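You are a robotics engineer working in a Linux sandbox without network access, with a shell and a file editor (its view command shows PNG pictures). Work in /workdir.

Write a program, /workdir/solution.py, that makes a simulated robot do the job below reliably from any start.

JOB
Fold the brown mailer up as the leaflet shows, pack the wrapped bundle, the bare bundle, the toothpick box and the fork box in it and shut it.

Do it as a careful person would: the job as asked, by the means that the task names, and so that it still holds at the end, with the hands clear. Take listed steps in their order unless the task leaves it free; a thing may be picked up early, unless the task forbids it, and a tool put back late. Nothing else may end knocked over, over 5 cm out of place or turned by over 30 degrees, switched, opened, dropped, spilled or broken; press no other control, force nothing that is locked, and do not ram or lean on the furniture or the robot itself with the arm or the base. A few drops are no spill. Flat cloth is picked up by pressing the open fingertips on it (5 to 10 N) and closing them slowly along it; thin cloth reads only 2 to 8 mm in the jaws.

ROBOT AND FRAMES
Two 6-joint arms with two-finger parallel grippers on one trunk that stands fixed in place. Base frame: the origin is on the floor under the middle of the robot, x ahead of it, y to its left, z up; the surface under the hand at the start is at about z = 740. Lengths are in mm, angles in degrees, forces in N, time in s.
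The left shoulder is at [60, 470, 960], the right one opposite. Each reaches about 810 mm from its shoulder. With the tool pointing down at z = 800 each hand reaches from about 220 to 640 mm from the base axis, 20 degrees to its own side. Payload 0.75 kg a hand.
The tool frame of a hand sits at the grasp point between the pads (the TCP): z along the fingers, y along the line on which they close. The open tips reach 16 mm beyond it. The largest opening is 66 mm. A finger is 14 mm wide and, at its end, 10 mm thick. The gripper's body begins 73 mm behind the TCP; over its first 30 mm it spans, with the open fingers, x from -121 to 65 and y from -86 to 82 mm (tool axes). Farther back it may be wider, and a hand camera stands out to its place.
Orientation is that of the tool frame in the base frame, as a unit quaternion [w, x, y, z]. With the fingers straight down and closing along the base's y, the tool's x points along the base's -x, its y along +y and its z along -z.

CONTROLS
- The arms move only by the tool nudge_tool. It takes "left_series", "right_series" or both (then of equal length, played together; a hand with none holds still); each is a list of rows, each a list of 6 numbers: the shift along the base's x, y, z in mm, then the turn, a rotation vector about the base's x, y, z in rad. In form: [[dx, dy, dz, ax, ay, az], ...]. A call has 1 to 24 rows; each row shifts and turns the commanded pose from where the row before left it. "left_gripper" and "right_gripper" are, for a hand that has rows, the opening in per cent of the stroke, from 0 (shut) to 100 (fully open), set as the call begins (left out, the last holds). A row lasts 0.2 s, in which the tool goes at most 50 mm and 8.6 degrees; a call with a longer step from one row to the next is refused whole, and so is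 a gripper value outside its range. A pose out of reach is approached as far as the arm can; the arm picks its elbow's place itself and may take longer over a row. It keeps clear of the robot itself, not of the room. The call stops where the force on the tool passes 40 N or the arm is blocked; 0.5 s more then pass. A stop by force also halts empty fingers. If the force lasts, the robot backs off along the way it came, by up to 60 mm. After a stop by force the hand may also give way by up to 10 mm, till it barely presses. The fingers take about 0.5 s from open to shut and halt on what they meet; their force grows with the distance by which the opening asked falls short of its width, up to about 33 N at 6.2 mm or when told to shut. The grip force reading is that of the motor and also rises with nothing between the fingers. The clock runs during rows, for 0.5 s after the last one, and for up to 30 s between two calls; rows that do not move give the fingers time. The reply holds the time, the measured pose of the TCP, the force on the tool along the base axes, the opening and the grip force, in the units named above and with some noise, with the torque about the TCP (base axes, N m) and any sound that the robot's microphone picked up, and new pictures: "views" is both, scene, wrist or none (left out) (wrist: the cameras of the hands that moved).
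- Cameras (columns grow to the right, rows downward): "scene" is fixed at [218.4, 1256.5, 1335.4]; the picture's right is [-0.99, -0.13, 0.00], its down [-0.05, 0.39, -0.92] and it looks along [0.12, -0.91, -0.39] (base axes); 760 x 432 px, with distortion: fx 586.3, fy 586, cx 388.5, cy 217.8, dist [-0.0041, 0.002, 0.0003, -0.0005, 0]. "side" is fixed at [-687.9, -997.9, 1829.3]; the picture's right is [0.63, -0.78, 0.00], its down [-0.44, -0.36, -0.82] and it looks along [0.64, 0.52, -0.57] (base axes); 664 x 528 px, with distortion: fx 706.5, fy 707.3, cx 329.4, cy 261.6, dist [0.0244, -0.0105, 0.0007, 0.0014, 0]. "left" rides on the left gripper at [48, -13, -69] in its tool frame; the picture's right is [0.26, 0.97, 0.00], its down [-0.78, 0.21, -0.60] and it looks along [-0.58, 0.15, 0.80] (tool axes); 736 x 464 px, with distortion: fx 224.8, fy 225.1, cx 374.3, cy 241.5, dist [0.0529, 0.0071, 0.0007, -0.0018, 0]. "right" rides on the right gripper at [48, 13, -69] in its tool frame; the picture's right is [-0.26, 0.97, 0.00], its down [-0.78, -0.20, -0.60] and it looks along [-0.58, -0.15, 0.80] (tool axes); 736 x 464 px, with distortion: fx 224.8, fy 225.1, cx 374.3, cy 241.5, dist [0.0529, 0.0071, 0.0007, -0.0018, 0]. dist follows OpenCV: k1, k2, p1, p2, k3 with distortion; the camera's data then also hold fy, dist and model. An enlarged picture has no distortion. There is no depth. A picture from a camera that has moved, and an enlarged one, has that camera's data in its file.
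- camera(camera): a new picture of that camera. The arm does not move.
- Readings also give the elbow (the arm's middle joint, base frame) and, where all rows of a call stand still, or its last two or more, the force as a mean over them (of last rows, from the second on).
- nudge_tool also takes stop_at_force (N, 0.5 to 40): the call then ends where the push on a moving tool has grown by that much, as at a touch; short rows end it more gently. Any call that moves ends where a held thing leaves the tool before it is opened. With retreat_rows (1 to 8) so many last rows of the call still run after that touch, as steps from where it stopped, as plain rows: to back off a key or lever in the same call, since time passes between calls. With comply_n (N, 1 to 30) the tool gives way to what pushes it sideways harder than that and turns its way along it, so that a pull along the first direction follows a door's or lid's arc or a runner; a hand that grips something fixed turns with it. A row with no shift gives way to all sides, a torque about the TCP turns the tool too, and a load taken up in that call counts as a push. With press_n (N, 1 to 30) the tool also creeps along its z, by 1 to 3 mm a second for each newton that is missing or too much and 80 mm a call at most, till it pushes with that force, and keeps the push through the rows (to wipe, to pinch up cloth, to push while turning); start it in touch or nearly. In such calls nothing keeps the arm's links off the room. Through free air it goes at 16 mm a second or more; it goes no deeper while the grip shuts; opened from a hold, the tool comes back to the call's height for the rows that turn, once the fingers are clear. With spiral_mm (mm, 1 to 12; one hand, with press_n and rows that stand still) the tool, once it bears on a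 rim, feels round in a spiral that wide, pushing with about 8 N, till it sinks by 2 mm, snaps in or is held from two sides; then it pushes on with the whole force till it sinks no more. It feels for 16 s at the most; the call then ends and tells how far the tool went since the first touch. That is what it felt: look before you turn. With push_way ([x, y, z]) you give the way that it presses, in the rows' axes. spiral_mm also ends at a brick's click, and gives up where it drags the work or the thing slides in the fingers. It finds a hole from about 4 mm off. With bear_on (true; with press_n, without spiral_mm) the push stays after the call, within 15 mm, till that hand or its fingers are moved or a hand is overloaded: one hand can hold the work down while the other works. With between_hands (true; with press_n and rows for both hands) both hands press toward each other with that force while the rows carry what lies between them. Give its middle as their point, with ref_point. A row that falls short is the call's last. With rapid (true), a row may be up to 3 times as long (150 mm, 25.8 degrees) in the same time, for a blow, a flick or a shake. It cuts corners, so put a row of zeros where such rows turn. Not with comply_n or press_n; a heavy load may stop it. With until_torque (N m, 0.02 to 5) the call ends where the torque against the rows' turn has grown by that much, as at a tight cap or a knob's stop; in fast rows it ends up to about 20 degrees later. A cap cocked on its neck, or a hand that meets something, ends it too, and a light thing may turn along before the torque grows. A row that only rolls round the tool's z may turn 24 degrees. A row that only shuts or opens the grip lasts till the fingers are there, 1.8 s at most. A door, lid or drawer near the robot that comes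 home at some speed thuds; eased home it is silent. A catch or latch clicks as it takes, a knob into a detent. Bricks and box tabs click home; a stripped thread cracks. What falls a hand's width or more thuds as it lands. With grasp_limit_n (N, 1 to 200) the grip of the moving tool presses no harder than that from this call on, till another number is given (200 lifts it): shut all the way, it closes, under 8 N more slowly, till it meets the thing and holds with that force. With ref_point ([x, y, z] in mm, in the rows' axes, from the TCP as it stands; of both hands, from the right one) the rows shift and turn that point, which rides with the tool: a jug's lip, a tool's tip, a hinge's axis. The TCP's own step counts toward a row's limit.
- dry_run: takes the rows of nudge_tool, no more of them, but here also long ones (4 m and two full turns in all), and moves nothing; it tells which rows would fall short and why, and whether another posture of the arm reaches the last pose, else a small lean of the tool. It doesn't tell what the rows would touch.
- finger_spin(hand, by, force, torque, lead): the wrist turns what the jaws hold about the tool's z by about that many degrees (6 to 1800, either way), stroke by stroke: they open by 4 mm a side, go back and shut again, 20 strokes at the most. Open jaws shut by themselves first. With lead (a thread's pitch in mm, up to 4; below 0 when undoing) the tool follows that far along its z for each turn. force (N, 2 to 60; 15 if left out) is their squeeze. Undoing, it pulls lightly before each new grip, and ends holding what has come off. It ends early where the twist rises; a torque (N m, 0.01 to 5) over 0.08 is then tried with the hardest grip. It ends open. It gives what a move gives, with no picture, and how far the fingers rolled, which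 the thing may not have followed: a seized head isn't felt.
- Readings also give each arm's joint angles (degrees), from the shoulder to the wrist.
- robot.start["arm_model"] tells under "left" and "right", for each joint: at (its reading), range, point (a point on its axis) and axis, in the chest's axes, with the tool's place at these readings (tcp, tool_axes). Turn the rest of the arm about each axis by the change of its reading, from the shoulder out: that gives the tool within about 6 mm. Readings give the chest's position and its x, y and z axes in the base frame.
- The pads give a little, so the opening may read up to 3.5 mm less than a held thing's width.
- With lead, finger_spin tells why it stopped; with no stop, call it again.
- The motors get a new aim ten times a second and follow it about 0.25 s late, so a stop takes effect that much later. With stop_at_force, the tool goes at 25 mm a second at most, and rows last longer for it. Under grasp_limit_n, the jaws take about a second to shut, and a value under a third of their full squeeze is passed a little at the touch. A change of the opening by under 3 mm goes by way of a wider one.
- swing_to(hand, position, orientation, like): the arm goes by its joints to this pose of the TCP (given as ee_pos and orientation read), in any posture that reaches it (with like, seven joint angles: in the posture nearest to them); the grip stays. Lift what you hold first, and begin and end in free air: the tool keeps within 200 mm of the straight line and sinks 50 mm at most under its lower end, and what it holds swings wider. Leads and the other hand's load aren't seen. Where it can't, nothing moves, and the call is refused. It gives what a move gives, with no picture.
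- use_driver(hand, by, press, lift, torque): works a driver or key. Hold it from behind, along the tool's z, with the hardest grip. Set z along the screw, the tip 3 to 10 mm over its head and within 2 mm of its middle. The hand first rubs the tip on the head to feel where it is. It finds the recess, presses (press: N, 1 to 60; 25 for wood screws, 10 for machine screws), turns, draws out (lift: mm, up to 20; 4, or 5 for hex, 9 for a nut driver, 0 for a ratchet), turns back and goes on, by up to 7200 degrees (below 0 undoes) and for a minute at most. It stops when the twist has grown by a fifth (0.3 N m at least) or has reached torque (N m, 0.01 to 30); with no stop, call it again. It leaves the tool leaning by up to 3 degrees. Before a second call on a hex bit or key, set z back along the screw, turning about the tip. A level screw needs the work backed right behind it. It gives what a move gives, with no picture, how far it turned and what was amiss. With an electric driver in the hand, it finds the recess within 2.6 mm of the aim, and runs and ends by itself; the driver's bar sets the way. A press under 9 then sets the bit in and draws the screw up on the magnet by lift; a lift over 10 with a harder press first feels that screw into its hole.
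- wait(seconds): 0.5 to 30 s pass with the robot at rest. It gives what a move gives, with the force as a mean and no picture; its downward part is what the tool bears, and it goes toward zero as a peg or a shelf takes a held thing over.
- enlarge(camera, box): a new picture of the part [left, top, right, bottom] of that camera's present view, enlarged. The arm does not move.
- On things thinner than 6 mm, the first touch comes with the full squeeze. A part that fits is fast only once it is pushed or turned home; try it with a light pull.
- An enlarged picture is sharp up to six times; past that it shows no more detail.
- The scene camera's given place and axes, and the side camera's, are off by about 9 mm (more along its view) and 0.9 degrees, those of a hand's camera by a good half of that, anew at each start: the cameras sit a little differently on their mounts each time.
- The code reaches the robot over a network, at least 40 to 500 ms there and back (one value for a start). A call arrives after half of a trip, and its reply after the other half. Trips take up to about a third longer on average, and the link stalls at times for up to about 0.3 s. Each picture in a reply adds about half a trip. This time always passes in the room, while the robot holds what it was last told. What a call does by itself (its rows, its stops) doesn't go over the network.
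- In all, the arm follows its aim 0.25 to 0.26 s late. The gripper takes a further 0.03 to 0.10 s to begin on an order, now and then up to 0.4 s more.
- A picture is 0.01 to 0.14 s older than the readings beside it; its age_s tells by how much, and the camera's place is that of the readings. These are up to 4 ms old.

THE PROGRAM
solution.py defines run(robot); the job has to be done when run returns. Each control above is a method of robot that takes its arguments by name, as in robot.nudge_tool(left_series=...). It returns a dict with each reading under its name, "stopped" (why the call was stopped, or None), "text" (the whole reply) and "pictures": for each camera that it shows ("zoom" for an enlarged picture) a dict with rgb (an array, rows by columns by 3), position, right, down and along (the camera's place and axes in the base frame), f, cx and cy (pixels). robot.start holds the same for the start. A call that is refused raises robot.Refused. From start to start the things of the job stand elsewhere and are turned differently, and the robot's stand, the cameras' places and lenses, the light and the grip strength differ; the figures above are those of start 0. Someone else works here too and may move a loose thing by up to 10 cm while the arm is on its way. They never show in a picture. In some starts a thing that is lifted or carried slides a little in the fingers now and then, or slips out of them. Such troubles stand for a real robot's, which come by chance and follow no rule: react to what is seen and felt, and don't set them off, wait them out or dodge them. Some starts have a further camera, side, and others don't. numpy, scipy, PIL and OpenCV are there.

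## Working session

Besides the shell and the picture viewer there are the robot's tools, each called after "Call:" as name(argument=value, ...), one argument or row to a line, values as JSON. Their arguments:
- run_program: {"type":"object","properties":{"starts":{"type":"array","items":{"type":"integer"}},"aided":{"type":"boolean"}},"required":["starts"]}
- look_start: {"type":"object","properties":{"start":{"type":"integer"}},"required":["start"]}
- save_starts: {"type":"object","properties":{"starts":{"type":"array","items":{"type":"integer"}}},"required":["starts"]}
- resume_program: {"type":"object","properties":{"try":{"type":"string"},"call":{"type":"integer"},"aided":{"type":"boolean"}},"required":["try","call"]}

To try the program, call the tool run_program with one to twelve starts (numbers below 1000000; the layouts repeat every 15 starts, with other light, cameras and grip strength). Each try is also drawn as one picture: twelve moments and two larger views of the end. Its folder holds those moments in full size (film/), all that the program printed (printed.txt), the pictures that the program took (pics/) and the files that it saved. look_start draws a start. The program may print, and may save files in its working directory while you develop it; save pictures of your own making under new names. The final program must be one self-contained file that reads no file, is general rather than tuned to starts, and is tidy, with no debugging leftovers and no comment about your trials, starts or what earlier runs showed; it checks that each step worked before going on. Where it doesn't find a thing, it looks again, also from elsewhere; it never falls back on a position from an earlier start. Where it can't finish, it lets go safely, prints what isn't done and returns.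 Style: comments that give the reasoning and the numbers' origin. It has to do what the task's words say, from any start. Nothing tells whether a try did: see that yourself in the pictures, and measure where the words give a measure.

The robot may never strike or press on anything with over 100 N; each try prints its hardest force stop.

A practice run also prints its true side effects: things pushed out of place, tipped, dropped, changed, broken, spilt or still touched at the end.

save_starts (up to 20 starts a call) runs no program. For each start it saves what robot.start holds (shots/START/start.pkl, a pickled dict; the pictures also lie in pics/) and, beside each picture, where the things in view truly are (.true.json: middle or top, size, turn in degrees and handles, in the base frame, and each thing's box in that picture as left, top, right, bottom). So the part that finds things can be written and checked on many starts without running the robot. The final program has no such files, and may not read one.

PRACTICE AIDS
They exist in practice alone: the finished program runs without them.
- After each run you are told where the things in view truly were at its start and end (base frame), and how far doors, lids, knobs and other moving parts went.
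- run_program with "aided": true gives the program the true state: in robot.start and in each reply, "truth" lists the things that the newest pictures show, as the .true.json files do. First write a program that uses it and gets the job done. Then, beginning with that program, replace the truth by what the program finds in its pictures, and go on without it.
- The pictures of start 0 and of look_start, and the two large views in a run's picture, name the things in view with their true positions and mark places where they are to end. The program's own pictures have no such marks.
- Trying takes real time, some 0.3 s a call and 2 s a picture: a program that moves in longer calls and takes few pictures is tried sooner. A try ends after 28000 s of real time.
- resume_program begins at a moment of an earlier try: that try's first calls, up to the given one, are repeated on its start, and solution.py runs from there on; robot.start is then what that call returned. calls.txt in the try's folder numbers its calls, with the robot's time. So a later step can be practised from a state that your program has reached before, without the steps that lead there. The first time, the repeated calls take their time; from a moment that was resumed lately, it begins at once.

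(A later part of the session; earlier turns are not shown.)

```bash
cd /workdir; cat src/k_pack.py src/l_lid.py src/m_main.py
```

```text
# ---------------------------------------------------------------------------
# Packing
# ---------------------------------------------------------------------------
# For each thing: where its middle ends (X, Y), the level it lies on, and how far the hand leans back to keep
# its rail off the upright lid. The bundles lie side by side and the boxes across them, clear of tuck and wings.
PLACES = ((33, 0, CARD, 30), (-2, 0, CARD, 13), (15, 58, CARD + 20, 22), (15, -45, CARD + 20, 22))
CARRY = 80.0                             # the height of a carried thing's middle; the walls end at 60


class Packer(Sides):
    def seek(self, thing):
        """Looks down on the table, first on the thing's own side and then from other places."""
        for x, y in ((390, 370), (310, 300), (470, 440), (330, 520)):
            for hand in (thing.hand, other(thing.hand)):
                self.move({hand: hand_pose((x, SIDE[hand] * y, TABLE + 235), -EZ, -EX)}, speed=170, grip={hand: OPEN}, free=[hand])
                T, quality = find_thing(thing, self.hand_view(hand), TABLE)
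                LOG("seek", thing.name, hand, quality, THING_ERR(self, thing, T))
                if quality > 0.45:
                    return T
        raise Trouble(f"the {thing.name} is nowhere to be seen")

    def grasp(self, thing, T):
        """The hand across the thing's middle, its camera toward the robot. Far out it leans back to reach."""
        way = T[:3, 0] * np.sign(T[0, 0])
        lean = np.radians(np.interp(T[0, 3], (400, 600), (0, 18)))
        return hand_pose(T[:3, 3] - (7 - PAD_X * np.sin(lean)) * EZ, np.tan(lean) * way - EZ, -way), way

    def pick(self, hand, thing, T):
        """Comes down on the thing in two steps, with a look at each. Returns its pose in the tool frame."""
        step = 0
        for _ in range(6):
            G, way = self.grasp(thing, T)
            back, up = ((min(60, T[0, 3] - 290), 105), (0, 38))[step]
            self.move({hand: pose(p=up * EZ - back * way) @ G}, grip={hand: thing.size[1] + 22}, free=[hand], pause=1)
            seen, quality = find_thing(thing, self.hand_view(hand), TABLE, T)
            LOG(" look", step, quality, THING_ERR(self, thing, seen))
            if quality < 0.55:
                return None
            moved, T = np.linalg.norm(seen[:3, 3] - T[:3, 3]), seen
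            step = step + 1 if moved < (30, 8)[step] else 0
            if step == 2:
                break
        else:
            return None
        G = self.grasp(thing, T)[0]
        self.move({hand: [pose(p=22 * EZ) @ G, G]}, speed=50)
        self.set_grip(hand, 0)
        held = inv(self.arms[hand].pose) @ T
        if abs(self.arms[hand].opening - thing.size[1] + 1.5) > 3.5:
            self.set_grip(hand, thing.size[1] + 22)
            return None
        return held

    def in_jaws(self, hand, thing, held):
        """The thing's pose in the tool frame, measured anew: it may have slid."""
        view, tool = self.hand_view(hand), self.arms[hand].pose
        match = Match(thing, [view], [tool @ held], 18)
        T = match.refine(tool @ held, IN_JAWS)
        LOG(" in jaws", match.quality(T), (inv(tool) @ T)[:3, 3], np.degrees(untwist(inv(tool @ held) @ T)[4]), THING_ERR(self, thing, T))
        return inv(tool) @ T if match.quality(T) > 0.55 else held

    def carrying(self, hand, held, x, y, z, lean):
        """The hand's pose that puts the thing along the mailer's Y with its middle there, camera outward."""
        level = pose(self.at(hand, (0, 0, 0), (np.tan(np.radians(lean)), 0, -1), EY)[:3, :3], apply(self.frame, (x, y, z)))
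        return level @ pose(np.diag(np.sign(np.diag(held)[:3]))) @ inv(held)

    def put(self, hand, thing, held, place):
        x, y, level, lean = place
        s, c = np.sin(np.radians(lean)), np.cos(np.radians(lean))
        width, height = thing.size[1:] / 2
        up = pose(p=(CARRY - height) * EZ) @ self.arms[hand].goal
        self.move({hand: up}, speed=80)
        outward = max(0, 275 - abs(apply(inv(self.frame), tip_of(up))[1])) * SIDE[hand] * self.frame[:3, 1]
        self.move({hand: [pose(p=outward) @ up, self.carrying(hand, held, -25, SIDE[hand] * 275, CARRY, 12),
                          self.carrying(hand, held, -25, y, CARRY, 12)]}, speed=130, free=[hand])
        held = self.in_jaws(hand, thing, held)
        # The thing comes down on its near edge and tips flat from there when the jaws open.
        low = (x - width + width * c - height * s, y, level + width * s + height * c + 2)
        self.move({hand: [self.carrying(hand, held, -25, y, CARRY, 12),
                          self.carrying(hand, held, low[0] - 6, y, low[2] + 8, lean - 3), self.carrying(hand, held, *low, lean)]}, speed=60)
        aim = self.carrying(hand, held, x, y, level + height, 0) @ held
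        self.set_grip(hand, thing.size[1] + 6)
        self.move({hand: self.back_off(hand, 25)}, speed=40)
        self.move({hand: self.at(hand, (-30, 45 + SIDE[hand] * y, 115), (0.2, 0, -1), EY)})
        T, quality = find_thing(thing, self.hand_view(hand), TABLE + level, aim)
        LOG(" placed", quality, None if T is None else (inv(self.frame) @ T)[:3, 3], THING_ERR(self, thing, T))

    def pack(self, thing, place):
        for attempt in range(4):
            LOG("STEP", thing.name, "t=%.0f" % self.reply["time_s"])
            self.park(*HANDS)
            T = self.seek(thing)
            hand = "left" if T[1, 3] > self.frame[1, 3] else "right"
            try:
                held = self.pick(hand, thing, T)
                if held is None:
                    self.move({hand: pose(p=60 * EZ) @ self.arms[hand].goal})
                    continue
                self.put(hand, thing, held, place)
                self.park(hand)
                return
            except Halt as halt:
                LOG("HALT", halt, apply(inv(self.frame), tip_of(self.arms[hand].pose)), THING_ERR(self, thing, None))
                SAVE(self, "packhalt")
                raise
        raise Trouble(f"the {thing.name} is not packed")


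FORK = 42.0
ABOVE = (10, 0, 175), (0.36, -0.15, -1), EX


class Lid(Packer):
    def hold_front(self, hand):
        """Holds the floor down in the strip along the front wall that the packed things leave free."""
        T = self.at(hand, (-35, 0, CARD), (-0.06, -0.2, -1), EX)
        self.travel({hand: self.shifted(T, 0, 0, 85)})
        self.hold_down(hand, T, 22.0)

    def wing_finger(self, hand, angle, gap=0.0):
        """The shut fingers' end against a wing's outer face, and the push that turns the wing."""
        load = np.interp(angle, (0, 15, 45, 90, 135), (0, 0.6, 0.5, 0.2, -0.6))
        angles = {**self.angles, f"{hand} wing": angle, "lid": self.angles["lid"] + 8 * load,
                  "back": self.angles["back"] + 6 * max(load, 0)}
        wing = panel_poses(self.frame, angles)[f"{hand} wing"]
        R = self.at(hand, (0, 0, 0), (np.interp(angle, (0, 135), (-0.35, 0.4)), -1, -0.3), EZ)[:3, :3]
        stout = np.abs(wing[:3, 2] @ R[:, :2]) @ (PAD_X, PAD_Y)
        place = apply(wing, (176, SIDE[hand] * (WING_Y + 36), -CARD / 2 - stout - gap))
        return pose(R, place - R @ TIP), wing[:3, 2] * np.interp(angle, (0, 15, 90, 135, 150), (0, 4, 3, 4, 6))

    def fold_wing(self, hand, angle):
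        rest = self.angles[f"{hand} wing"]
        self.park(hand)
        self.hold_front(other(hand))
        first = self.wing_finger(hand, rest, 14)[0]
        self.move({hand: [pose(p=(0, 0, 40)) @ first @ pose(p=(0, 0, -60)), first]}, grip={hand: 0}, free=[hand])
        self.move({hand: [self.wing_finger(hand, a) for a in steps(rest, angle, 10)]}, speed=40)
        self.wait(15)
        LOG(hand, "wing", angle, ANG(self.reply))
        self.move({hand: [self.wing_finger(hand, a)[0] for a in steps(angle, 68, 13)]}, speed=50)
        self.move({hand: self.back_off(hand, 60)}, speed=90)
        self.park(hand)
        self.leave_floor(other(hand))

    def fold_wings(self):
        aims = dict.fromkeys(HANDS, 130.0)
        for _ in range(4):
            for hand in ("right", "left"):
                name = f"{hand} wing"
                if self.angles[name] > 81:
                    continue
                LOG("STEP", name, "t=%.0f" % self.reply["time_s"])
                try:
                    self.fold_wing(hand, aims[hand])
                except Halt:
                    self.withdraw()
                self.inspect({name: 86.0, "back": 88.0})
                self.park("right")
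                self.travel({"left": self.at("left", *ABOVE)}, OPEN)
                self.look(["left"], {name: self.angles[name]})
                self.move({"left": self.shifted(self.arms["left"].goal, -60, 0, 0)})
                if self.angles[name] > 55:
                    aims[hand] = min(aims[hand] + (88 - self.angles[name]) / 0.6, 155)
                SAVE(self, name.replace(" ", "_"))
        if min(self.angles[f"{hand} wing"] for hand in HANDS) < 77:
            raise Trouble("could not fold the lid's wings")

    def backstop(self, gap=0.0, up=0.0):
        """The right fingers' end on the table behind the back wall, the hand leaning away from the lid and its wing."""
        return self.at("right", (68 + gap, 103, 6.5 + up), (-0.5, -0.65, -1), (-0.42, -1, 0))

    def set_backstop(self):
        self.travel({"right": self.shifted(self.backstop(20, 15), 0, -70, 30)})
        self.move({"right": self.backstop(14, 15)}, free=["right"])
        self.move({"right": [self.backstop(0, 3), (self.backstop(), -15 * EZ)]}, speed=25)

    def tuck_grip(self, lid, tuck, back=0.0):
        angles = {"lid": lid, "tuck": tuck, "back": max(self.angles["back"], np.interp(lid, (0, 15), (80, 90)))}
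        return self.on("left", "tuck", angles, (TUCK_X + 28, 102 + back, 0), -EY, EX)

    def break_lid(self):
        lid, tuck = self.angles["lid"], self.angles["tuck"]
        self.travel({"left": self.tuck_grip(lid, tuck, 45)}, 44)
        self.move({"left": self.tuck_grip(lid, tuck)}, speed=60)
        self.pinch("left")
        self.move({"left": [(self.tuck_grip(lid + s * (16 - lid), tuck + s * (80 - tuck)), -10 * EZ) for s in steps(0, 1, 0.1)]}, speed=50)
        self.wait(10)
        self.move({"left": [(self.tuck_grip(c, np.interp(c, (25, 54), (80, 60))), -np.interp(c, (16, 40), (10, 5)) * EZ)
                            for c in steps(16, 54, 6)]}, speed=30)
        self.wait(12)
        self.move({"left": [self.tuck_grip(54 - 22 * s, 60 - 14 * s) for s in steps(0, 1, 0.2)]}, speed=50)
        self.set_grip("left", 22)
        self.move({"left": self.tuck_grip(32, 46, 50)}, speed=60)
        self.move({"left": self.at("left", (-50, 240, 190))})

    def fork(self, place, lean, tip):
        """The left hand with its jaws along X and its wrist toward the robot; `tip` is a point between the fingers'
        ends, in mm from their middle toward the lid."""
        return self.at("left", place, (np.tan(np.radians(lean)), -0.15, -1), EY, TIP + tip * EY)

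    def on_tuck(self, hinge, lid, tuck, lean, down):
        """The near finger's end on the tuck's outer face, and its push. Lid and tuck are given by their
        directions, counted from the mailer's X over the top."""
        def way(angle):
            return np.array([np.cos(np.radians(angle)), 0, np.sin(np.radians(angle))])
        proud = CARD / 2 + PAD_Y * max(0, np.sin(np.radians(180 + lean - tuck)))
        place = hinge + (TUCK_X - LID_X) * way(lid) + 23 * way(tuck) - proud * way(tuck + 90)
        return self.fork(place, lean, -FORK / 2), self.frame[:3, :3] @ (7 * way(tuck + 90) + down * way(tuck))

    def close_lid(self):
        way, stop = self.frame[:3, 0], self.arms["right"].goal
        lid = self.angles["back"] + self.angles["lid"]
        tuck = lid + self.angles["tuck"]
        free = np.array([HALF_DEPTH + WALL * np.cos(np.radians(self.angles["back"])), -98, WALL + 1])
        hinge = np.array([apply(inv(self.frame), tip_of(stop))[0] - 9.5, -98, WALL + 1])
        first = self.on_tuck(free, lid, tuck, 20, 0)[0]
        self.move({"left": [self.at("left", (-50, 230, 220), across=EY), pose(p=35 * EZ) @ first]}, speed=170, grip={"left": FORK}, free=["left"])
        self.move({"left": pose(p=4 * EZ) @ first}, speed=40)
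        stages = [(free + s * (hinge - free), lid + s * (142 - lid), tuck + s * (240 - tuck), 20 - 8 * s, 2) for s in steps(0, 1, 0.25)]
        stages += [(hinge, a, a + 110, a - 143, down) for a, down in ((146, 4), (151, 6), (157, 6), (163, 6))]
        for stage in stages:
            T, push = self.on_tuck(*stage)
            self.lean_on({"left": (T, push), "right": (stop, -15 * EZ - way * max(0, 0.8 * push @ way))}, speed=25)
            LOG(np.array(stage[1:]), "err", (tip_of(self.arms["left"].pose) - tip_of(T)) @ self.frame[:3, :3], ANG(self.reply))
        if not self.look([], {"lid": 72.0, "tuck": 104.0}) or self.angles["lid"] + self.angles["tuck"] < 165:
            raise Halt("the tuck is not inside the front wall")
        far = apply(inv(self.frame) @ self.arms["left"].pose, TIP + FORK / 2 * EY)
        self.lean_on({"left": (self.fork(far, 0, FORK / 2), 2 * way - 6 * EZ), "right": (stop, -15 * EZ)}, speed=25)
        LOG("eased", far, ANG(self.reply))
        self.press_lid(far, FORK / 2, 60)

    def press_lid(self, place, tip, opening):
        for z, force in ((place[2] - 2, 5), (60, 7), (58, 16)):
            self.lean_on({"left": (self.fork((place[0] - 3, place[1], z), 0, tip), -force * EZ)}, speed=20, grip={"left": opening})
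        LOG("err", (tip_of(self.arms["left"].pose) - tip_of(self.arms["left"].goal)) @ self.frame[:3, :3], ANG(self.reply))
        self.wait(30)
        T = self.arms["left"].goal
        self.lean_on({"left": T}, speed=30)
        self.lean_on({"left": pose(p=50 * EZ) @ T}, speed=30)

    def shut(self):
        self.park("left")
        if self.angles["back"] + self.angles["lid"] > 154 and self.angles["lid"] + self.angles["tuck"] > 160:
            self.travel({"left": self.fork((-20, -20, 125), 0, 0), "right": self.parked("right")})
            self.press_lid((-20, -20, 100), 0, 0)
            return
        self.set_backstop()
        stop = self.arms["right"].goal
        if self.angles["lid"] < 25 or self.angles["tuck"] < 35:
            self.break_lid()
            if not self.look(["left"], {"lid": 32.0, "tuck": 45.0}) or self.angles["lid"] < 20:
                raise Halt("the lid has not stayed bent")
            SAVE(self, "broken")
        self.close_lid()
        self.move({"right": [stop, self.shifted(stop, 8, -40, 25)]}, speed=30)
        self.move({"right": self.shifted(stop, 8, -130, 90)})


class Job(Lid):
    def prepare(self):
        self.survey()
        BIAS(self)
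        y = self.frame[1, 3]
        self.line_up(on_table(383, y + np.clip(30 - y, -10, 10), 0))

    def stand(self, *names):
        return lambda: min(self.angles[name] for name in names) > UPRIGHT

    def fold(self):
        self.until("fold the front and back walls", self.stand("front", "back"), self.fold_long_walls,
                   {"front": 77.0, "back": 77.0, "rock": 0.0},
                   [dict(front=f, back=b, rock=r) for f, b, r in ((1, 32, 32), (66, 30, 30), (1, 1, 0), (77, 45, 0))])
        for hand in HANDS:
            ears = f"{hand} front ear", f"{hand} back ear"
            self.until(f"fold the {hand} ears", self.stand(*ears), lambda: self.fold_ears(hand), dict.fromkeys(ears, 80.0))
        for hand in ("right", "left"):
            locked = {f"{hand} outer": 89.5, f"{hand} top": 84.0, f"{hand} inner": 95.0, "front": 83.5, "back": 83.5, f"{hand} front ear": 89.5, f"{hand} back ear": 89.5}
            self.until(f"lock the {hand} side", lambda: self.angles[f"{hand} outer"] > 84, lambda: self.fold_side(hand), locked)

    def fill(self):
        for thing, place in zip(THINGS, PLACES):
            self.pack(thing, place)
        self.inspect()
        SAVE(self, "packed")

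    def close(self):
        self.line_up(on_table(361, 35, 4))
        self.fold_wings()
        self.until("shut the lid", lambda: self.angles["back"] + self.angles["lid"] > 174, self.shut,
                   {"lid": 91.0, "tuck": 88.0}, [{"lid": 70.0, "tuck": 100.0}, {"lid": 48.0, "tuck": 60.0}], 4)
```

```bash
cd /workdir; cat src/a_math.py src/b_kin.py src/c_mailer.py src/d_view.py src/g_calib.py
```

```text
import time
import numpy as np
import cv2
from scipy.optimize import least_squares, minimize
from scipy.spatial.transform import Rotation

HANDS = ("left", "right")
SIDE = {"left": 1.0, "right": -1.0}     # sign of y on each hand's own side
EX, EY, EZ = np.eye(3)
TABLE = 740.0
OPEN = 66.0                             # the widest opening
TIP = np.array([0.0, 0.0, 16.0])        # the middle between the fingers' ends (tool frame)
PAD_X, PAD_Y = 7.0, 9.5                 # half a finger's width, and its thickness
LEDGE = -20.5                           # tool z from which on a finger is about 10 mm stouter to each side


def unit(v):
    v = np.asarray(v, float)
    return v / np.linalg.norm(v)


def rot(axis, degrees):
    return cv2.Rodrigues(unit(axis) * np.radians(degrees))[0]


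def expm(vector):
    return cv2.Rodrigues(np.asarray(vector, float))[0]


def logm(R):
    return Rotation.from_matrix(R).as_rotvec()


def pose(R=np.eye(3), p=(0, 0, 0)):
    T = np.eye(4)
    T[:3, :3], T[:3, 3] = R, p
    return T


def inv(T):
    return pose(T[:3, :3].T, -T[:3, :3].T @ T[:3, 3])


def apply(T, points):
    return np.asarray(points, float) @ T[:3, :3].T + T[:3, 3]


def other(hand):
    return HANDS[1 - HANDS.index(hand)]


def steps(first, last, size):
    """Even steps of at most this size that lead from first to last."""
    return np.linspace(first, last, max(1, int(np.ceil(abs(last - first) / size))) + 1)[1:]


def tip_of(T):
    return apply(T, TIP)


def turn_about(point, axis, degrees):
    R = rot(axis, degrees)
    return pose(R, point - R @ point)


def blend(A, B, s):
    """The pose a share s of the way from A to B."""
    R = expm(s * logm(B[:3, :3] @ A[:3, :3].T)) @ A[:3, :3]
    return pose(R, (1 - s) * A[:3, 3] + s * B[:3, 3])


def read_pose(reply, hand):
    w, x, y, z = reply[hand + "_orientation"]
    return pose(Rotation.from_quat([x, y, z, w]).as_matrix(), reply[hand + "_ee_pos"])


def twist(x):
    """The pose of a small shift (mm) and turn (rad)."""
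    return pose(expm(x[3:6]), x[:3])


def untwist(T):
    return np.concatenate([T[:3, 3], logm(T[:3, :3])])


def on_table(x, y, yaw):
    return pose(rot(EZ, yaw), (x, y, TABLE))


def yaw_of(T):
    return np.degrees(np.arctan2(T[1, 0], T[0, 0]))


def spread(mm, degrees):
    """Six standard deviations, for a shift and a turn."""
    return np.concatenate([np.broadcast_to(mm, 3), np.radians(np.broadcast_to(degrees, 3))])


class Trouble(Exception):
    """A step did not work and could not be put right."""


class Halt(Trouble):
    """The robot stopped a move."""


class Chain:
    """An arm's kinematics. The right arm reads as the mirror image of the left one."""

    def __init__(self, start, hand):
        model = start["arm_model"][hand]
        points = np.array(model["point"])
        self.side = SIDE[hand]
        self.shoulder = points[1] + np.round(start["chest position"], -1)
        self.upper = np.linalg.norm(points[3] - points[1])
        self.fore = np.linalg.norm(points[5] - points[3])
        self.hand = np.linalg.norm(model["tcp"] - points[5])
        elbow = points[3] - points[1]
        self.crank = np.degrees(np.arctan2(np.hypot(*elbow[:2]), elbow[2])) - model["at"][1]
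        self.range = np.delete(np.array(model["range"]), 2, 0)

    def frames(self, q):
        """The tool's pose, and each joint's axis and a point on it."""
        s = self.side
        R1 = rot(EZ, -s * q[0])
        elbow = self.shoulder + R1 @ rot(EY, q[1] + self.crank) @ EZ * self.upper
        R3 = R1 @ rot(EY, q[1] + q[2])
        wrist = elbow + R3[:, 2] * self.fore
        R4 = R3 @ rot(EZ, -s * q[3])
        R5 = R4 @ rot(EY, q[4])
        R6 = R5 @ rot(EZ, -s * q[5])
        axes = np.array([-s * EZ, R1[:, 1], R1[:, 1], -s * R3[:, 2], R4[:, 1], -s * R5[:, 2]])
        points = np.array([self.shoulder, self.shoulder, elbow, wrist, wrist, wrist])
        return pose(R6, wrist + R6[:, 2] * self.hand), axes, points

    def forward(self, q):
        return self.frames(q)[0]

    def place_wrist(self, wrist):
        """The first three joints, elbow up, for a place of the wrist."""
        w = wrist - self.shoulder
        d = min(np.linalg.norm(w), self.upper + self.fore - 0.5)
        lean = np.arctan2(np.hypot(w[0], w[1]), w[2])
        a = np.arccos((self.upper ** 2 + d * d - self.fore ** 2) / (2 * self.upper * d))
        b = np.arccos((self.fore ** 2 + d * d - self.upper ** 2) / (2 * self.fore * d))
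        q1 = np.degrees(lean - a) - self.crank
        return -self.side * np.degrees(np.arctan2(w[1], w[0])), q1, np.degrees(lean + b) - q1

    def inverse(self, T, flipped=False):
        """The joints for a pose. All planned poses bend the wrist the same way, so it never has to flip."""
        s = self.side
        q0, q1, q2 = self.place_wrist(T[:3, 3] - T[:3, 2] * self.hand)
        M = (rot(EZ, -s * q0) @ rot(EY, q1 + q2)).T @ T[:3, :3]
        roll = -s * np.degrees(np.arctan2(M[1, 2], M[0, 2]))
        bend = np.degrees(np.arccos(np.clip(M[2, 2], -1, 1)))
        spin = -s * np.degrees(np.arctan2(M[2, 1], -M[2, 0]))
        wrist = (roll + 180, -bend, spin + 180) if flipped else (roll, bend, spin)
        return (np.array([q0, q1, q2, *wrist]) + 180) % 360 - 180

    def between(self, a, b, s):
        """The joints a share s of the way from a to b: the tips go straight and the wrist's joints turn evenly."""
        q = a + s * (b - a)
        tip = (1 - s) * tip_of(self.forward(a)) + s * tip_of(self.forward(b))
        for _ in range(8):
            T, axes, points = self.frames(q)
            miss = tip - tip_of(T)
            if np.linalg.norm(miss) < 0.05:
                break
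            J = np.radians(np.cross(axes[:3], tip_of(T) - points[:3])).T
            q[:3] += np.linalg.solve(J.T @ J + 0.05 * np.eye(3), J.T @ miss)
        return q

    def length(self, a, b):
        """The size of a move in mm, by its fastest sixth. A degree counts as 5 mm, much as in a row's limits."""
        poses = [self.forward(self.between(a, b, s)) for s in np.linspace(0, 1, 7)]
        change = np.array([untwist(inv(A) @ B) for A, B in zip(poses, poses[1:])])
        return max(6 * np.linalg.norm(change[:, :3], axis=1).max(),
                   30 * np.degrees(np.linalg.norm(change[:, 3:], axis=1).max()), 3 * np.abs(b - a).max())

    def margin(self, T):
        """How far a pose is inside the arm's limits: the least of the joints' room in degrees and the reach in mm."""
        q = self.inverse(T)
        reach = self.upper + self.fore - np.linalg.norm(T[:3, 3] - T[:3, 2] * self.hand - self.shoulder)
        return min(reach, (q - self.range[:, 0]).min(), (self.range[:, 1] - q).min())


# ---------------------------------------------------------------------------
# The mailer. Its frame: origin in the middle of the floor panel's underside, X toward the lid,
# Y to the left, Z up. All sizes (mm) were measured on rectified pictures of the flat blank.
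# ---------------------------------------------------------------------------
CARD = 3.0
HALF_DEPTH, HALF_LENGTH, WALL = 55.5, 137.2, 56.8      # between the creases
LID_X, TUCK_X, TUCK_END = 112.3, 220.4, 272.0
EAR_Y, WING_Y, TOP_Y, INNER_Y, INNER_END = 133.8, 126.2, 194.4, 201.0, 255.0
TAB = 3.0


def both_halves(points):
    return points + [(x, -y) for x, y in points[::-1]]


def die_cut():
    """name: (parent, point on the crease, way from the crease into the panel, outline)."""
    ear = [(58.0, EAR_Y), (58.0, 180.5), (61.5, 184.5), (94.0, 184.5), (109.0, 160.0), (110.5, EAR_Y)]
    wing = [(113.5, WING_Y), (115.5, 134.0), (121.5, 144.0), (131.0, 154.0), (144.5, 164.0), (161.0, 174.0),
            (197.0, 174.0), (213.0, WING_Y)]
    panels = {
        "floor": (None, None, None, both_halves([(-HALF_DEPTH, HALF_LENGTH), (HALF_DEPTH, HALF_LENGTH)])),
        "front": ("floor", (-HALF_DEPTH, 0), (-1, 0), both_halves(
            [(-101.0, 0.1), (-104.0, 8.0), (-112.0, 11.0), (-112.0, EAR_Y), (-HALF_DEPTH, EAR_Y)])),
        "back": ("floor", (HALF_DEPTH, 0), (1, 0), both_halves([(HALF_DEPTH, EAR_Y), (LID_X, EAR_Y)])),
        "lid": ("back", (LID_X, 0), (1, 0), both_halves([(LID_X, WING_Y), (TUCK_X, WING_Y)])),
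        "tuck": ("lid", (TUCK_X, 0), (1, 0), both_halves(
            [(TUCK_X, 122.5), (251.0, 122.0), (261.5, 119.0), (269.0, 111.5), (TUCK_END, 101.0)])),
    }
    for hand, s in SIDE.items():
        for name, parent, y, outline in (
                ("front ear", "front", EAR_Y, [(-x, y) for x, y in ear]),
                ("back ear", "back", EAR_Y, ear),
                ("wing", "lid", WING_Y, wing),
                ("outer", "floor", HALF_LENGTH, [(-56.3, HALF_LENGTH), (-56.3, TOP_Y), (56.3, TOP_Y), (56.3, HALF_LENGTH)]),
                ("top", hand + " outer", TOP_Y, [(-52.5, TOP_Y), (-52.5, INNER_Y), (52.5, INNER_Y), (52.5, TOP_Y)]),
                ("inner", hand + " top", INNER_Y, [(-52.5, INNER_Y), (-50.8, INNER_END), (50.8, INNER_END), (52.5, INNER_Y)])):
            panels[f"{hand} {name}"] = (parent, (0, s * y), (0, s), [(a, s * b) for a, b in outline])
    return panels


PANELS = die_cut()
NAMES = list(PANELS)
HINGES = NAMES[1:]
MAP_ORIGIN, MAP_SCALE = np.array([-130.0, -280.0]), 2


def panel_map():
    """The flat blank as a raster of panel numbers (-1: no card)."""
    raster = np.full((560 * MAP_SCALE, 420 * MAP_SCALE), -1, np.int16)
    for k, name in enumerate(NAMES):
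        corners = (np.array(PANELS[name][3]) - MAP_ORIGIN) * MAP_SCALE
        cv2.fillPoly(raster, [np.round(corners).astype(np.int32)], k)
    return raster


PANEL_MAP = panel_map()


def panel_at(flat):
    cell = np.round(np.clip((flat[..., :2] - MAP_ORIGIN) * MAP_SCALE, 0, np.array(PANEL_MAP.shape[::-1]) - 1))
    cell = cell.astype(int)
    return PANEL_MAP[cell[..., 1], cell[..., 0]]


def panel_poses(frame, angles):
    """For each panel the pose that takes its flat coordinates (z = 0 in mid-card) to the base frame."""
    poses = {"floor": frame @ pose(p=(0, 0, CARD / 2))}
    for name in HINGES:
        parent, point, way, _ = PANELS[name]
        poses[name] = poses[parent] @ turn_about(np.append(point, 0.0), np.cross(np.append(way, 0), EZ),
                                                 angles.get(name, 0.0))
    return poses


def edge_samples(spacing=7.0):
    """Points along every panel's rim: panel number, flat place, outward normal, and whether it is a cut edge."""
    rows = []
    for k, name in enumerate(NAMES):
        corners = np.array(PANELS[name][3], float)
        for a, b in zip(corners, np.roll(corners, -1, 0)):
            length = np.linalg.norm(b - a)
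            if length < 6:
                continue
            normal = np.array([b[1] - a[1], a[0] - b[0]]) / length
            if panel_at((a + b) / 2 + 1.5 * normal) == k:
                normal = -normal
            count = max(1, int(length / spacing))
            for s in (np.arange(count) + 0.5) / count:
                point = a + s * (b - a)
                beyond = panel_at(point + 1.2 * normal)
                joined = beyond >= 0 and (PANELS[NAMES[beyond]][0] == name or PANELS[name][0] == NAMES[beyond])
                rows.append([k, *point, *normal, not joined])
    return np.array(rows)


RIM = edge_samples()


# ---------------------------------------------------------------------------
# Pictures
# ---------------------------------------------------------------------------
class View:
    """One picture, made free of distortion, with its camera's pose (x right, y down, z along)."""

    def __init__(self, picture):
        rgb = np.ascontiguousarray(picture["rgb"], np.uint8)
        self.K = np.array([[picture["f"], 0, picture["cx"]], [0, picture.get("fy", picture["f"]), picture["cy"]], [0, 0, 1]])
        if picture.get("dist") is not None:
            rgb = cv2.undistort(rgb, self.K, np.array(picture["dist"], float))
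        axes = np.array([picture["right"], picture["down"], picture["along"]], float).T
        self.given = pose(Rotation.from_matrix(axes).as_matrix(), picture["position"])
        self.pose = self.given
        self.rgb = rgb
        self.size = np.array(rgb.shape[1::-1])
        # Logarithms turn shade and colour cast into plain offsets; the 6 tames the grain in the dark.
        log = np.log(cv2.GaussianBlur(rgb.astype(np.float32), (0, 0), 0.7) + 6)
        self.light = log.mean(2)
        self.warm = log[..., 0] - log[..., 2]
        self.green = log[..., 1] - (log[..., 0] + log[..., 2]) / 2
        self.bright = np.percentile(self.light, 90)
        self.dark = self.bright - 1.15

    def project(self, points, camera=None):
        c = apply(inv(self.pose if camera is None else camera), points)
        depth = np.maximum(c[..., 2:], 1.0)
        return c[..., :2] / depth * self.K[[0, 1], [0, 1]] + self.K[:2, 2], c[..., 2]

    def rays(self, pixels):
        xy = (np.asarray(pixels, float) - self.K[:2, 2]) / self.K[[0, 1], [0, 1]]
        return np.concatenate([xy, np.ones_like(xy[..., :1])], -1) @ self.pose[:3, :3].T

    def on_plane(self, pixels, z):
        rays = self.rays(pixels)
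        return self.pose[:3, 3] + rays * ((z - self.pose[2, 3]) / rays[..., 2:])

    def inside(self, pixels, border=0):
        return ((pixels >= border) & (pixels <= self.size - 1 - border)).all(-1)


def sample(image, pixels):
    pixels = np.asarray(pixels, np.float32)
    if not pixels.size:
        return np.zeros(pixels.shape[:-1] + image.shape[2:], image.dtype)
    flat = pixels.reshape(-1, pixels.shape[-2], 2)
    return cv2.remap(image, flat[..., 0], flat[..., 1], cv2.INTER_LINEAR,
                     borderMode=cv2.BORDER_REPLICATE).reshape(pixels.shape[:-1] + image.shape[2:])


def cast(poses, origin, rays):
    """For rays from one origin: the first panel hit (-1: none), and at what multiple of the ray."""
    first = np.full(rays.shape[:-1], -1)
    reach = np.full(rays.shape[:-1], np.inf)
    for k, name in enumerate(NAMES):
        T = poses[name]
        o, d = (origin - T[:3, 3]) @ T[:3, :3], rays @ T[:3, :3]
        t = -o[2] / np.where(np.abs(d[..., 2]) < 1e-9, 1e-9, d[..., 2])
        hit = (t > 0) & (t < reach) & (panel_at(o + t[..., None] * d) == k)
        first[hit], reach[hit] = k, t[hit]
    return first, reach


# ---------------------------------------------------------------------------
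# Calibration: the flat blank is a target of known shape for the hand cameras
# ---------------------------------------------------------------------------
OFFSET_SD = np.array([1.0, 1.5, 1.5, 2.5, 2.5, 2.5])      # degrees; together the task's 2 to 6
STILL = spread(0, 0)


def sight_blank(view):
    """A camera's pose in the flat blank's frame and the information on it, or None if the blank is not clear."""
    frame, agreement = find_blank(view)
    if agreement < 0.5:
        return None
    fit = Fit([view], frame, {}, STILL, {}, [spread(20, 4)], (20, 14, 10, 6, 4, 3, 3))
    if fit.matched.sum() < 60 or fit.share < 0.6:
        return None
    return inv(frame) @ view.pose, fit.evidence[-6:, -6:]


def calibrate(arms, sightings, mounts, frames):
    """Sets the arms' joint offsets and camera mounts; returns the blank's frames.

    A sighting is (hand, joint readings, number of the blank's frame, camera pose in it, information).
    """
    # The joints' play lets a camera lie about 0.7 mm and 0.12 degrees off any rigid model.
    play = np.diag(spread(0.7, 0.12) ** 2)
    roots = [np.linalg.cholesky(np.linalg.inv(np.linalg.inv(s[4] + 1e-4 * np.linalg.inv(play)) + play)).T for s in sightings]

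    def unpack(x):
        hands = {hand: (x[12 * k:][:6], mounts[hand][0] @ twist(x[12 * k + 6:])) for k, hand in enumerate(HANDS)}
        return hands, [frame @ twist([*x[24 + 3 * k:][:2], 0, 0, 0, x[26 + 3 * k]]) for k, frame in enumerate(frames)]

    def misses(x):
        hands, placed = unpack(x)
        out = [root @ untwist(inv(placed[k] @ seen) @ arms[hand].chain.forward(q + hands[hand][0]) @ hands[hand][1])
               for root, (hand, q, k, seen, _) in zip(roots, sightings)]
        for k, hand in enumerate(HANDS):
            out += [x[12 * k:][:6] / OFFSET_SD, np.linalg.cholesky(mounts[hand][1]).T @ x[12 * k + 6:][:6]]
        return np.concatenate(out)
    result = least_squares(misses, np.zeros(24 + 3 * len(frames)), loss="soft_l1", f_scale=2.0, x_scale="jac")
    hands, placed = unpack(result.x)
    for hand in HANDS:
        arms[hand].offset, arms[hand].mount = hands[hand]
    return placed, np.linalg.norm(result.fun[:6 * len(sightings)].reshape(-1, 6), axis=1)
```

```bash
cd /workdir; cat src/x_geom.py src/y_debug.py exp/full.py build.sh
```

```text
from scipy.spatial import cKDTree, ConvexHull
def _box(x,y,z): return np.array([(a,b,c) for a in x for b in y for c in z],float)
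def _surf(V,d=3.5):
    H=ConvexHull(V); out=[]
    for t in V[H.simplices]:
        n=int(max(np.linalg.norm(t[0]-t[1]),np.linalg.norm(t[0]-t[2]),np.linalg.norm(t[1]-t[2]))/d)+1
        a,b=np.meshgrid(np.arange(n+1),np.arange(n+1)); k=a+b<=n
        out.append(t[0]+a[k,None]/n*(t[1]-t[0])+b[k,None]/n*(t[2]-t[0]))
    P=np.concatenate(out); return P[np.unique(np.round(P/(d*.7)).astype(int),axis=0,return_index=True)[1]]
PAD=_box((-7,7),(0,9.5),(16,-13)); FING0=_box((-7.8,7.8),(1.5,15.4),(-13,-20.5))
FING=_box((-17.8,14),(1.5,23.3),(-20.5,-44)); FING2=_box((-25.7,25.7),(4,25.3),(-44,-73))
def _cyl(r,z0,z1): return np.array([(r*np.cos(a),r*np.sin(a),z) for a in np.arange(8)*np.pi/4 for z in (z0,z1)])
def _fixed(s): return {'rail':_box((-21,21),(-82,82),(-73,-99)),'plate':_box((-34,34),(-35,35),(-95,-99)),'cube':_box((39,65),(-s*13-13,-s*13+13),(-67,-93)),'motor':_box((-39,14),(-23,23),(-88,-133)),
   'd405':np.array([(x,y,z) for x,z in ((-118,-114),(-103,-90),(-62,-113),(-76,-138),(-38,-133),(-38,-115)) for y in (-23,23)],float),'wrist':_cyl(40,-133,-225)}
_S={'pad':_surf(PAD,2),'fing':np.concatenate([_surf(FING),_surf(FING0)]),'fing2':_surf(FING2)}; _F={h:{k:(V,_surf(V,4.5)) for k,V in _fixed(SIDE[h]).items()} for h in HANDS}
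_FORE=_cyl(36,0,300); _FORES=_surf(_FORE,9)
_DT={n:cv2.distanceTransform((PANEL_MAP!=k).astype(np.uint8),cv2.DIST_L2,5)/MAP_SCALE for k,n in enumerate(NAMES)}
def card_gap(P,poses,names=NAMES):
    best=(1e9,None)
    for n in names:
        L=apply(inv(poses[n]),P); c=(L[:,:2]-MAP_ORIGIN)*MAP_SCALE; cc=np.clip(c,0,np.array(PANEL_MAP.shape[::-1])-1); i=np.round(cc).astype(int)
        d=np.hypot(_DT[n][i[:,1],i[:,0]]+np.linalg.norm(c-cc,axis=1)/MAP_SCALE,np.maximum(np.abs(L[:,2])-1.5,0)).min()
        if d<best[0]: best=(d,n)
    return best

def cloud(hand,chain,q,g):
    T,ax,pt=chain.frames(q); out={}
    for s,n in ((1,'+'),(-1,'-')):
        for k in ('pad','fing','fing2'): out[k+n]=apply(T,(_S[k][::3]+[0,g/2,0])*[1,s,1])
    for k,(V,S) in _F[hand].items(): out[k]=apply(T,S[::3])
    out['fore']=apply(hand_pose(pt[2],pt[3]-pt[2],ax[1],np.zeros(3)),_FORES[::2])
    return out
CHECK=[1]
def PLAN(rig,plan,speed,grip):
    if not CHECK[0] or getattr(rig,'frame',None) is None: return
    poses=panel_poses(tilted(rig.frame,rig.angles.get("rock",0)),{**rig.angles,**TRUE}); worst={}; n=len(plan['left'])
    moving=[h for h in HANDS if np.abs(plan[h][-1][0]-rig.arms[h].aim-rig.arms[h].offset).max()>0.5]
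    if not moving: return
    for i in range(n):
        C={h:cloud(h,rig.arms[h].chain,plan[h][i][0],(grip or {}).get(h,rig.arms[h].opening)) for h in HANDS}
        for h in moving:
            for k,P in C[h].items():
                found=[]
                if k[:3] not in ("pad","fin") or (speed>=100 and i>=2): found.append((*card_gap(P,poses),6))
                if k[:3] not in ('pad','fin'): found.append((P[:,2].min()-TABLE,'table',25))
                found.append((np.maximum(P[:,0]-160,P[:,2]-838).min(),'stand',8))
                found.append((np.maximum(np.maximum(640-P[:,0],P[:,1]+80),P[:,2]-980).min(),'leaflet',10))
                for d,name,lim in found:
                    key='%s %s/%s'%(h[0].upper(),k.strip('+-'),name)
                    if d<lim and d<worst.get(key,(99,))[0]: worst[key]=(d,i)
        if i%2==0:
            d=cKDTree(np.concatenate(list(C['left'].values()))[::2]).query(np.concatenate(list(C['right'].values()))[::2],distance_upper_bound=40)[0].min()
            if d<25 and d<worst.get('hands',(99,))[0]: worst['hands']=(d,i)
    if worst:
        import sys
        f=sys._getframe(2); LOG('  NEAR %s:%s:%d'%((f.f_back or f).f_code.co_name,f.f_code.co_name,f.f_lineno),'#%d'%(rig.robot.n+1),'; '.join('%s %.0f@%d/%d'%(k,d,i,n) for k,(d,i) in worst.items()))


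import pickle
_LOG = []
_T0 = time.time()
def LOG(*a):
    _LOG.append(' '.join(np.array2string(np.asarray(x), precision=1, suppress_small=True, max_line_width=300, formatter={'float_kind': lambda v: '%.1f' % v, 'int_kind': str}) if isinstance(x, np.ndarray) else ('%.2f' % x if isinstance(x, (float, np.floating)) else str(x)) for x in a))
    open('log.txt', 'w').write('\n'.join(_LOG) + '\n')
_CALLS = [0]
QUIET = [0]; JERR = [0]
DATA = []
def TRACE(rig, paths):
    if QUIET[0] and not rig.reply['stopped'] and 'out of reach' not in rig.reply['text']: return
    r = rig.reply
    o = ['  #%d t=%.1f' % (rig.robot.n, r['time_s'])]
    for h in paths:
        a = rig.arms[h]
        F = getattr(rig, 'frame', np.eye(4))
        o += [h[0].upper(), apply(inv(F), tip_of(a.pose)), 'err', (tip_of(a.pose) - tip_of(a.goal)) @ F[:3, :3], 'F', np.round(a.force).astype(int)] + (['op', '%.1f' % a.opening] if a.opening > 0.3 else [])
    if JERR[0]: o += [np.round(10 * (rig.arms[h].joints - rig.arms[h].aim)).astype(int) for h in paths]
    if r['stopped']: o += ['STOPPED', r['stopped'][:230]]
    extra = [l for l in r['text'].split('\n') if not l.startswith(('time_s', 'left', 'right', 'chest')) and l.strip()]
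    if 'truth' in r: o += [ANG(r)]
    LOG(*o, *[e[:150] for e in extra if 'picture' not in e and 'camera' not in e and not e.startswith('stop')], *[l[:200] for l in r['text'].split('\n') if 'out of reach' in l])
SEEN={}
def ANG(r):
    o=[]
    for k,v in TRUE.items():
        if abs(v-SEEN.get(k,0))>0.7: o.append('%s=%.0f'%(k.replace('left ','L').replace('right ','R').replace(' ','_'),v)); SEEN[k]=v
    m=' '.join('%d,%d,%d/%d/%d' % (*t['centre'], (t['yaw']+180)%180-90, t['tilt']) for t in r.get('truth', []) if t['name'] == 'brown mailer')
    if m!=SEEN.get('m'): o.append('| '+m); SEEN['m']=m
    return ' '.join(o)
class Counting:
    def __init__(self, robot, n=0):
        self._r, self.n, self.start, self.Refused = robot, n, robot.start, robot.Refused
        self.last = robot.start; NOTE(robot.start)
    def __getattr__(self, name):
        f = getattr(self._r, name)
        def g(**k):
            self.n += 1
            r = f(**k); NOTE(r); self.last = r
            for l in r['text'].split('\n'):
                if any(w in l for w in ('click', 'thud', 'sound', 'crack', 'heard')): LOG('  SOUND #%d' % self.n, l[:160])
            return r
        return g
def SAVE(job, name):
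    r, rep = job.robot, job.reply
    job.robot = None; job.reply = {k: v for k, v in rep.items() if k != 'pictures'}
    d = dict(job.__dict__); d['scene_start'] = d['scene_start'].__dict__ and {k: getattr(job.scene_start, k) for k in ('rgb', 'K', 'given')}; d['arms'] = {h: dict(a.__dict__, chain=a.chain.__dict__) for h, a in job.arms.items()}
    pickle.dump((r.n, d), open('ck_%03d.pkl' % r.n, 'wb'))
    job.robot, job.reply = r, rep
    LOG('CK', r.n, 'real %.0f' % (time.time() - _T0))
def LOAD(cls, robot, path):
    n, d = pickle.load(open(path, 'rb'))
    job = cls.__new__(cls); job.__dict__.update(d); job.robot = Counting(robot, n); job.arms = {}
    for h, a in d['arms'].items():
        arm = Arm.__new__(Arm); arm.push = NO_PUSH; arm.__dict__.update(a); arm.chain = Chain.__new__(Chain); arm.chain.__dict__.update(a['chain']); job.arms[h] = arm
    v = d['scene_start']; T = v['given']; job.scene_start = View(dict(rgb=v['rgb'], f=v['K'][0, 0], fy=v['K'][1, 1], cx=v['K'][0, 2], cy=v['K'][1, 2], right=T[:3, 0], down=T[:3, 1], along=T[:3, 2], position=T[:3, 3]))
    JOB.append(job); TRUE.update(job.angles); NOTE(robot.start)
    return job
_SN = [0]
def SNAP(job, tag, centre=(0, 0, 40), width=420, cam='scene'):
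    c = apply(inv(job.scene), apply(job.frame, centre)); uv = c[:2] / c[2] * job.scene_start.K[0, 0] + job.scene_start.K[:2, 2]; w = width / c[2] * job.scene_start.K[0, 0]
    x0 = np.clip(uv[0] - w / 2, 0, 760 - w); y0 = np.clip(uv[1] - w * 0.284, 0, 432 - w * .568)
    r = job.robot.enlarge(camera='scene', box=[int(x0), int(y0), int(x0 + w), int(y0 + w * 0.568)])
    im = np.ascontiguousarray(r['pictures']['zoom']['rgb'][..., ::-1]).copy(); _SN[0] += 1
    cv2.putText(im, '%d %s' % (_SN[0], tag), (5, 24), 0, 0.8, (0, 0, 255), 2); cv2.imwrite('snap_%02d.jpg' % _SN[0], im)
    LOG('SNAP', _SN[0], tag, ANG(r), *[x for h,a in job.arms.items() for x in (h[0].upper(), (tip_of(a.pose)-tip_of(a.goal))@job.frame[:3,:3], 'op%.1f'%a.opening)])
    return r


def run(robot):
    try: go(robot)
    except Trouble as e:
        LOG('TROUBLE',e)
        if JOB: SNAP(JOB[0],'trouble',(0,0,60),560)
JOB=[]
TRUE={}
def short(n): return n[13:].replace('wall top','top').replace(' wall','').replace('lid wing','wing').replace('tuck flap','tuck')
LAST={}
def THING_ERR(j,thing,T):
    t=LAST.get(thing.name)
    if t is None: return ''
    if T is None: return 'true %s yaw %d tilt %d'%(np.round(apply(inv(j.frame),t['centre'])).astype(int),t['yaw'],t['tilt'])
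    return 'off %s %.0f t%d'%(np.round((T[:3,3]-t['centre'])@j.frame[:3,:3]).astype(int),(yaw_of(T)-t['yaw']-(90 if t['size'][1]>t['size'][0] else 0)+90)%180-90,t['tilt'])
def NOTE(r):
    for t in r.get('truth',[]):
        if t['name'] in [k.name for k in THINGS]+['brown mailer']:
            o=LAST.get(t['name']); c=np.array(t['centre']); LAST[t['name']]=t
            if o and np.linalg.norm(c-o['centre'])>12 and c[2]<752 and o['centre'][2]<752 and t['name']!='brown mailer': LOG('  MOVED',t['name'],'t=%.0f'%r.get('time_s',0),np.array(o['centre']),o['yaw'],'->',c,t['yaw'],t['tilt'],'hands',*[tip_of(a.pose) for j in JOB for a in j.arms.values()])
    for t in r.get('truth',[]):
        if 'now' in t and t['name'].startswith('brown mailer '): TRUE[short(t['name'])]=t['now']
def true_pose(r):
    T={t['name']:t for t in r['truth']}; m=T['brown mailer']
    A=[(0,0)]; B=[m['centre'][:2]]
    for n,p in {'left outer wall':(0,137.2),'right outer wall':(0,-137.2),'front wall':(-55.5,0),'back wall':(55.5,0)}.items():
        if 'brown mailer '+n in T: A.append(p); B.append(T['brown mailer '+n]['pivot'][:2])
    A=np.array(A,float);B=np.array(B,float); a=A-A.mean(0); b=B-B.mean(0); y0=np.radians((m['yaw']+180)%180-90); w=8000
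    yaw=np.arctan2((a[:,0]*b[:,1]-a[:,1]*b[:,0]).sum()+w*np.sin(y0),(a*b).sum()+w*np.cos(y0)); R=rot(EZ,np.degrees(yaw))
    return pose(R,np.append(B.mean(0)-R[:2,:2]@A.mean(0),740))
def PEEK(j,frame=True):
    r=j.robot.last; j.angles.update({k:v for k,v in TRUE.items() if k in HINGES})
    if frame:
        F=getattr(j,'bias',np.eye(4))@true_pose(r); d=inv(j.frame)@F; j.frame=F
        LOG('PEEK moved',d[:2,3],'%.1f'%yaw_of(d),ANG(r))
    else: LOG('PEEK',ANG(r))
def SHOT(j,views,states,loose):
    d=dict(states=states,loose=loose,true=dict(TRUE),truth=j.robot.last.get('truth'),bias=getattr(j,'bias',np.eye(4)),
           views=[dict(png=cv2.imencode('.png',v.rgb)[1],K=v.K,pose=v.pose,tint=v.tint) for v in views])
    pickle.dump(d,open('shot_%03d.pkl'%j.robot.n,'wb'))
def BIAS(j):
    if 'truth' in j.robot.start: j.bias=j.frame@inv(true_pose(j.robot.start)); LOG('bias',(j.frame-true_pose(j.robot.start))[:2,3],yaw_of(j.bias))
    SAVE(j,'survey')
def brief(k): return k.replace('left ','L').replace('right ','R').replace(' ','_')
def LOOKED(j,state,misfit,expected):
    r=j.robot.last; f,a=state; o=['LOOK #%d %.3f'%(j.robot.n,misfit),f[:2,3],'%.1f'%yaw_of(f)]
    if any(t['name']=='brown mailer' for t in r.get('truth',[])) and a['rock']<4:
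        e=inv(j.bias@true_pose(r))@f; o+=['err',e[:2,3],'%.1f'%yaw_of(e)]
    LOG(*o,*['%s=%.0f/%.0f'%(brief(k),v,TRUE.get(k,-99)) for k,v in a.items() if k in expected or abs(v-TRUE.get(k,v))>4],'|',ANG(r))


def go(robot):
    j=Job(Counting(robot)); JOB.append(j); QUIET[0]=1; CHECK[0]=0
    j.prepare(); j.fold(); j.fill(); j.close()
    LOG('END',*[THING_ERR(j,t,None) for t in THINGS],'real %.0f'%(time.time()-_T0))
#!/bin/sh
# usage: build.sh exp/eNN.py
cd /workdir; cat src/[a-y]_*.py "$@" > solution.py; python3 -m py_compile solution.py
```

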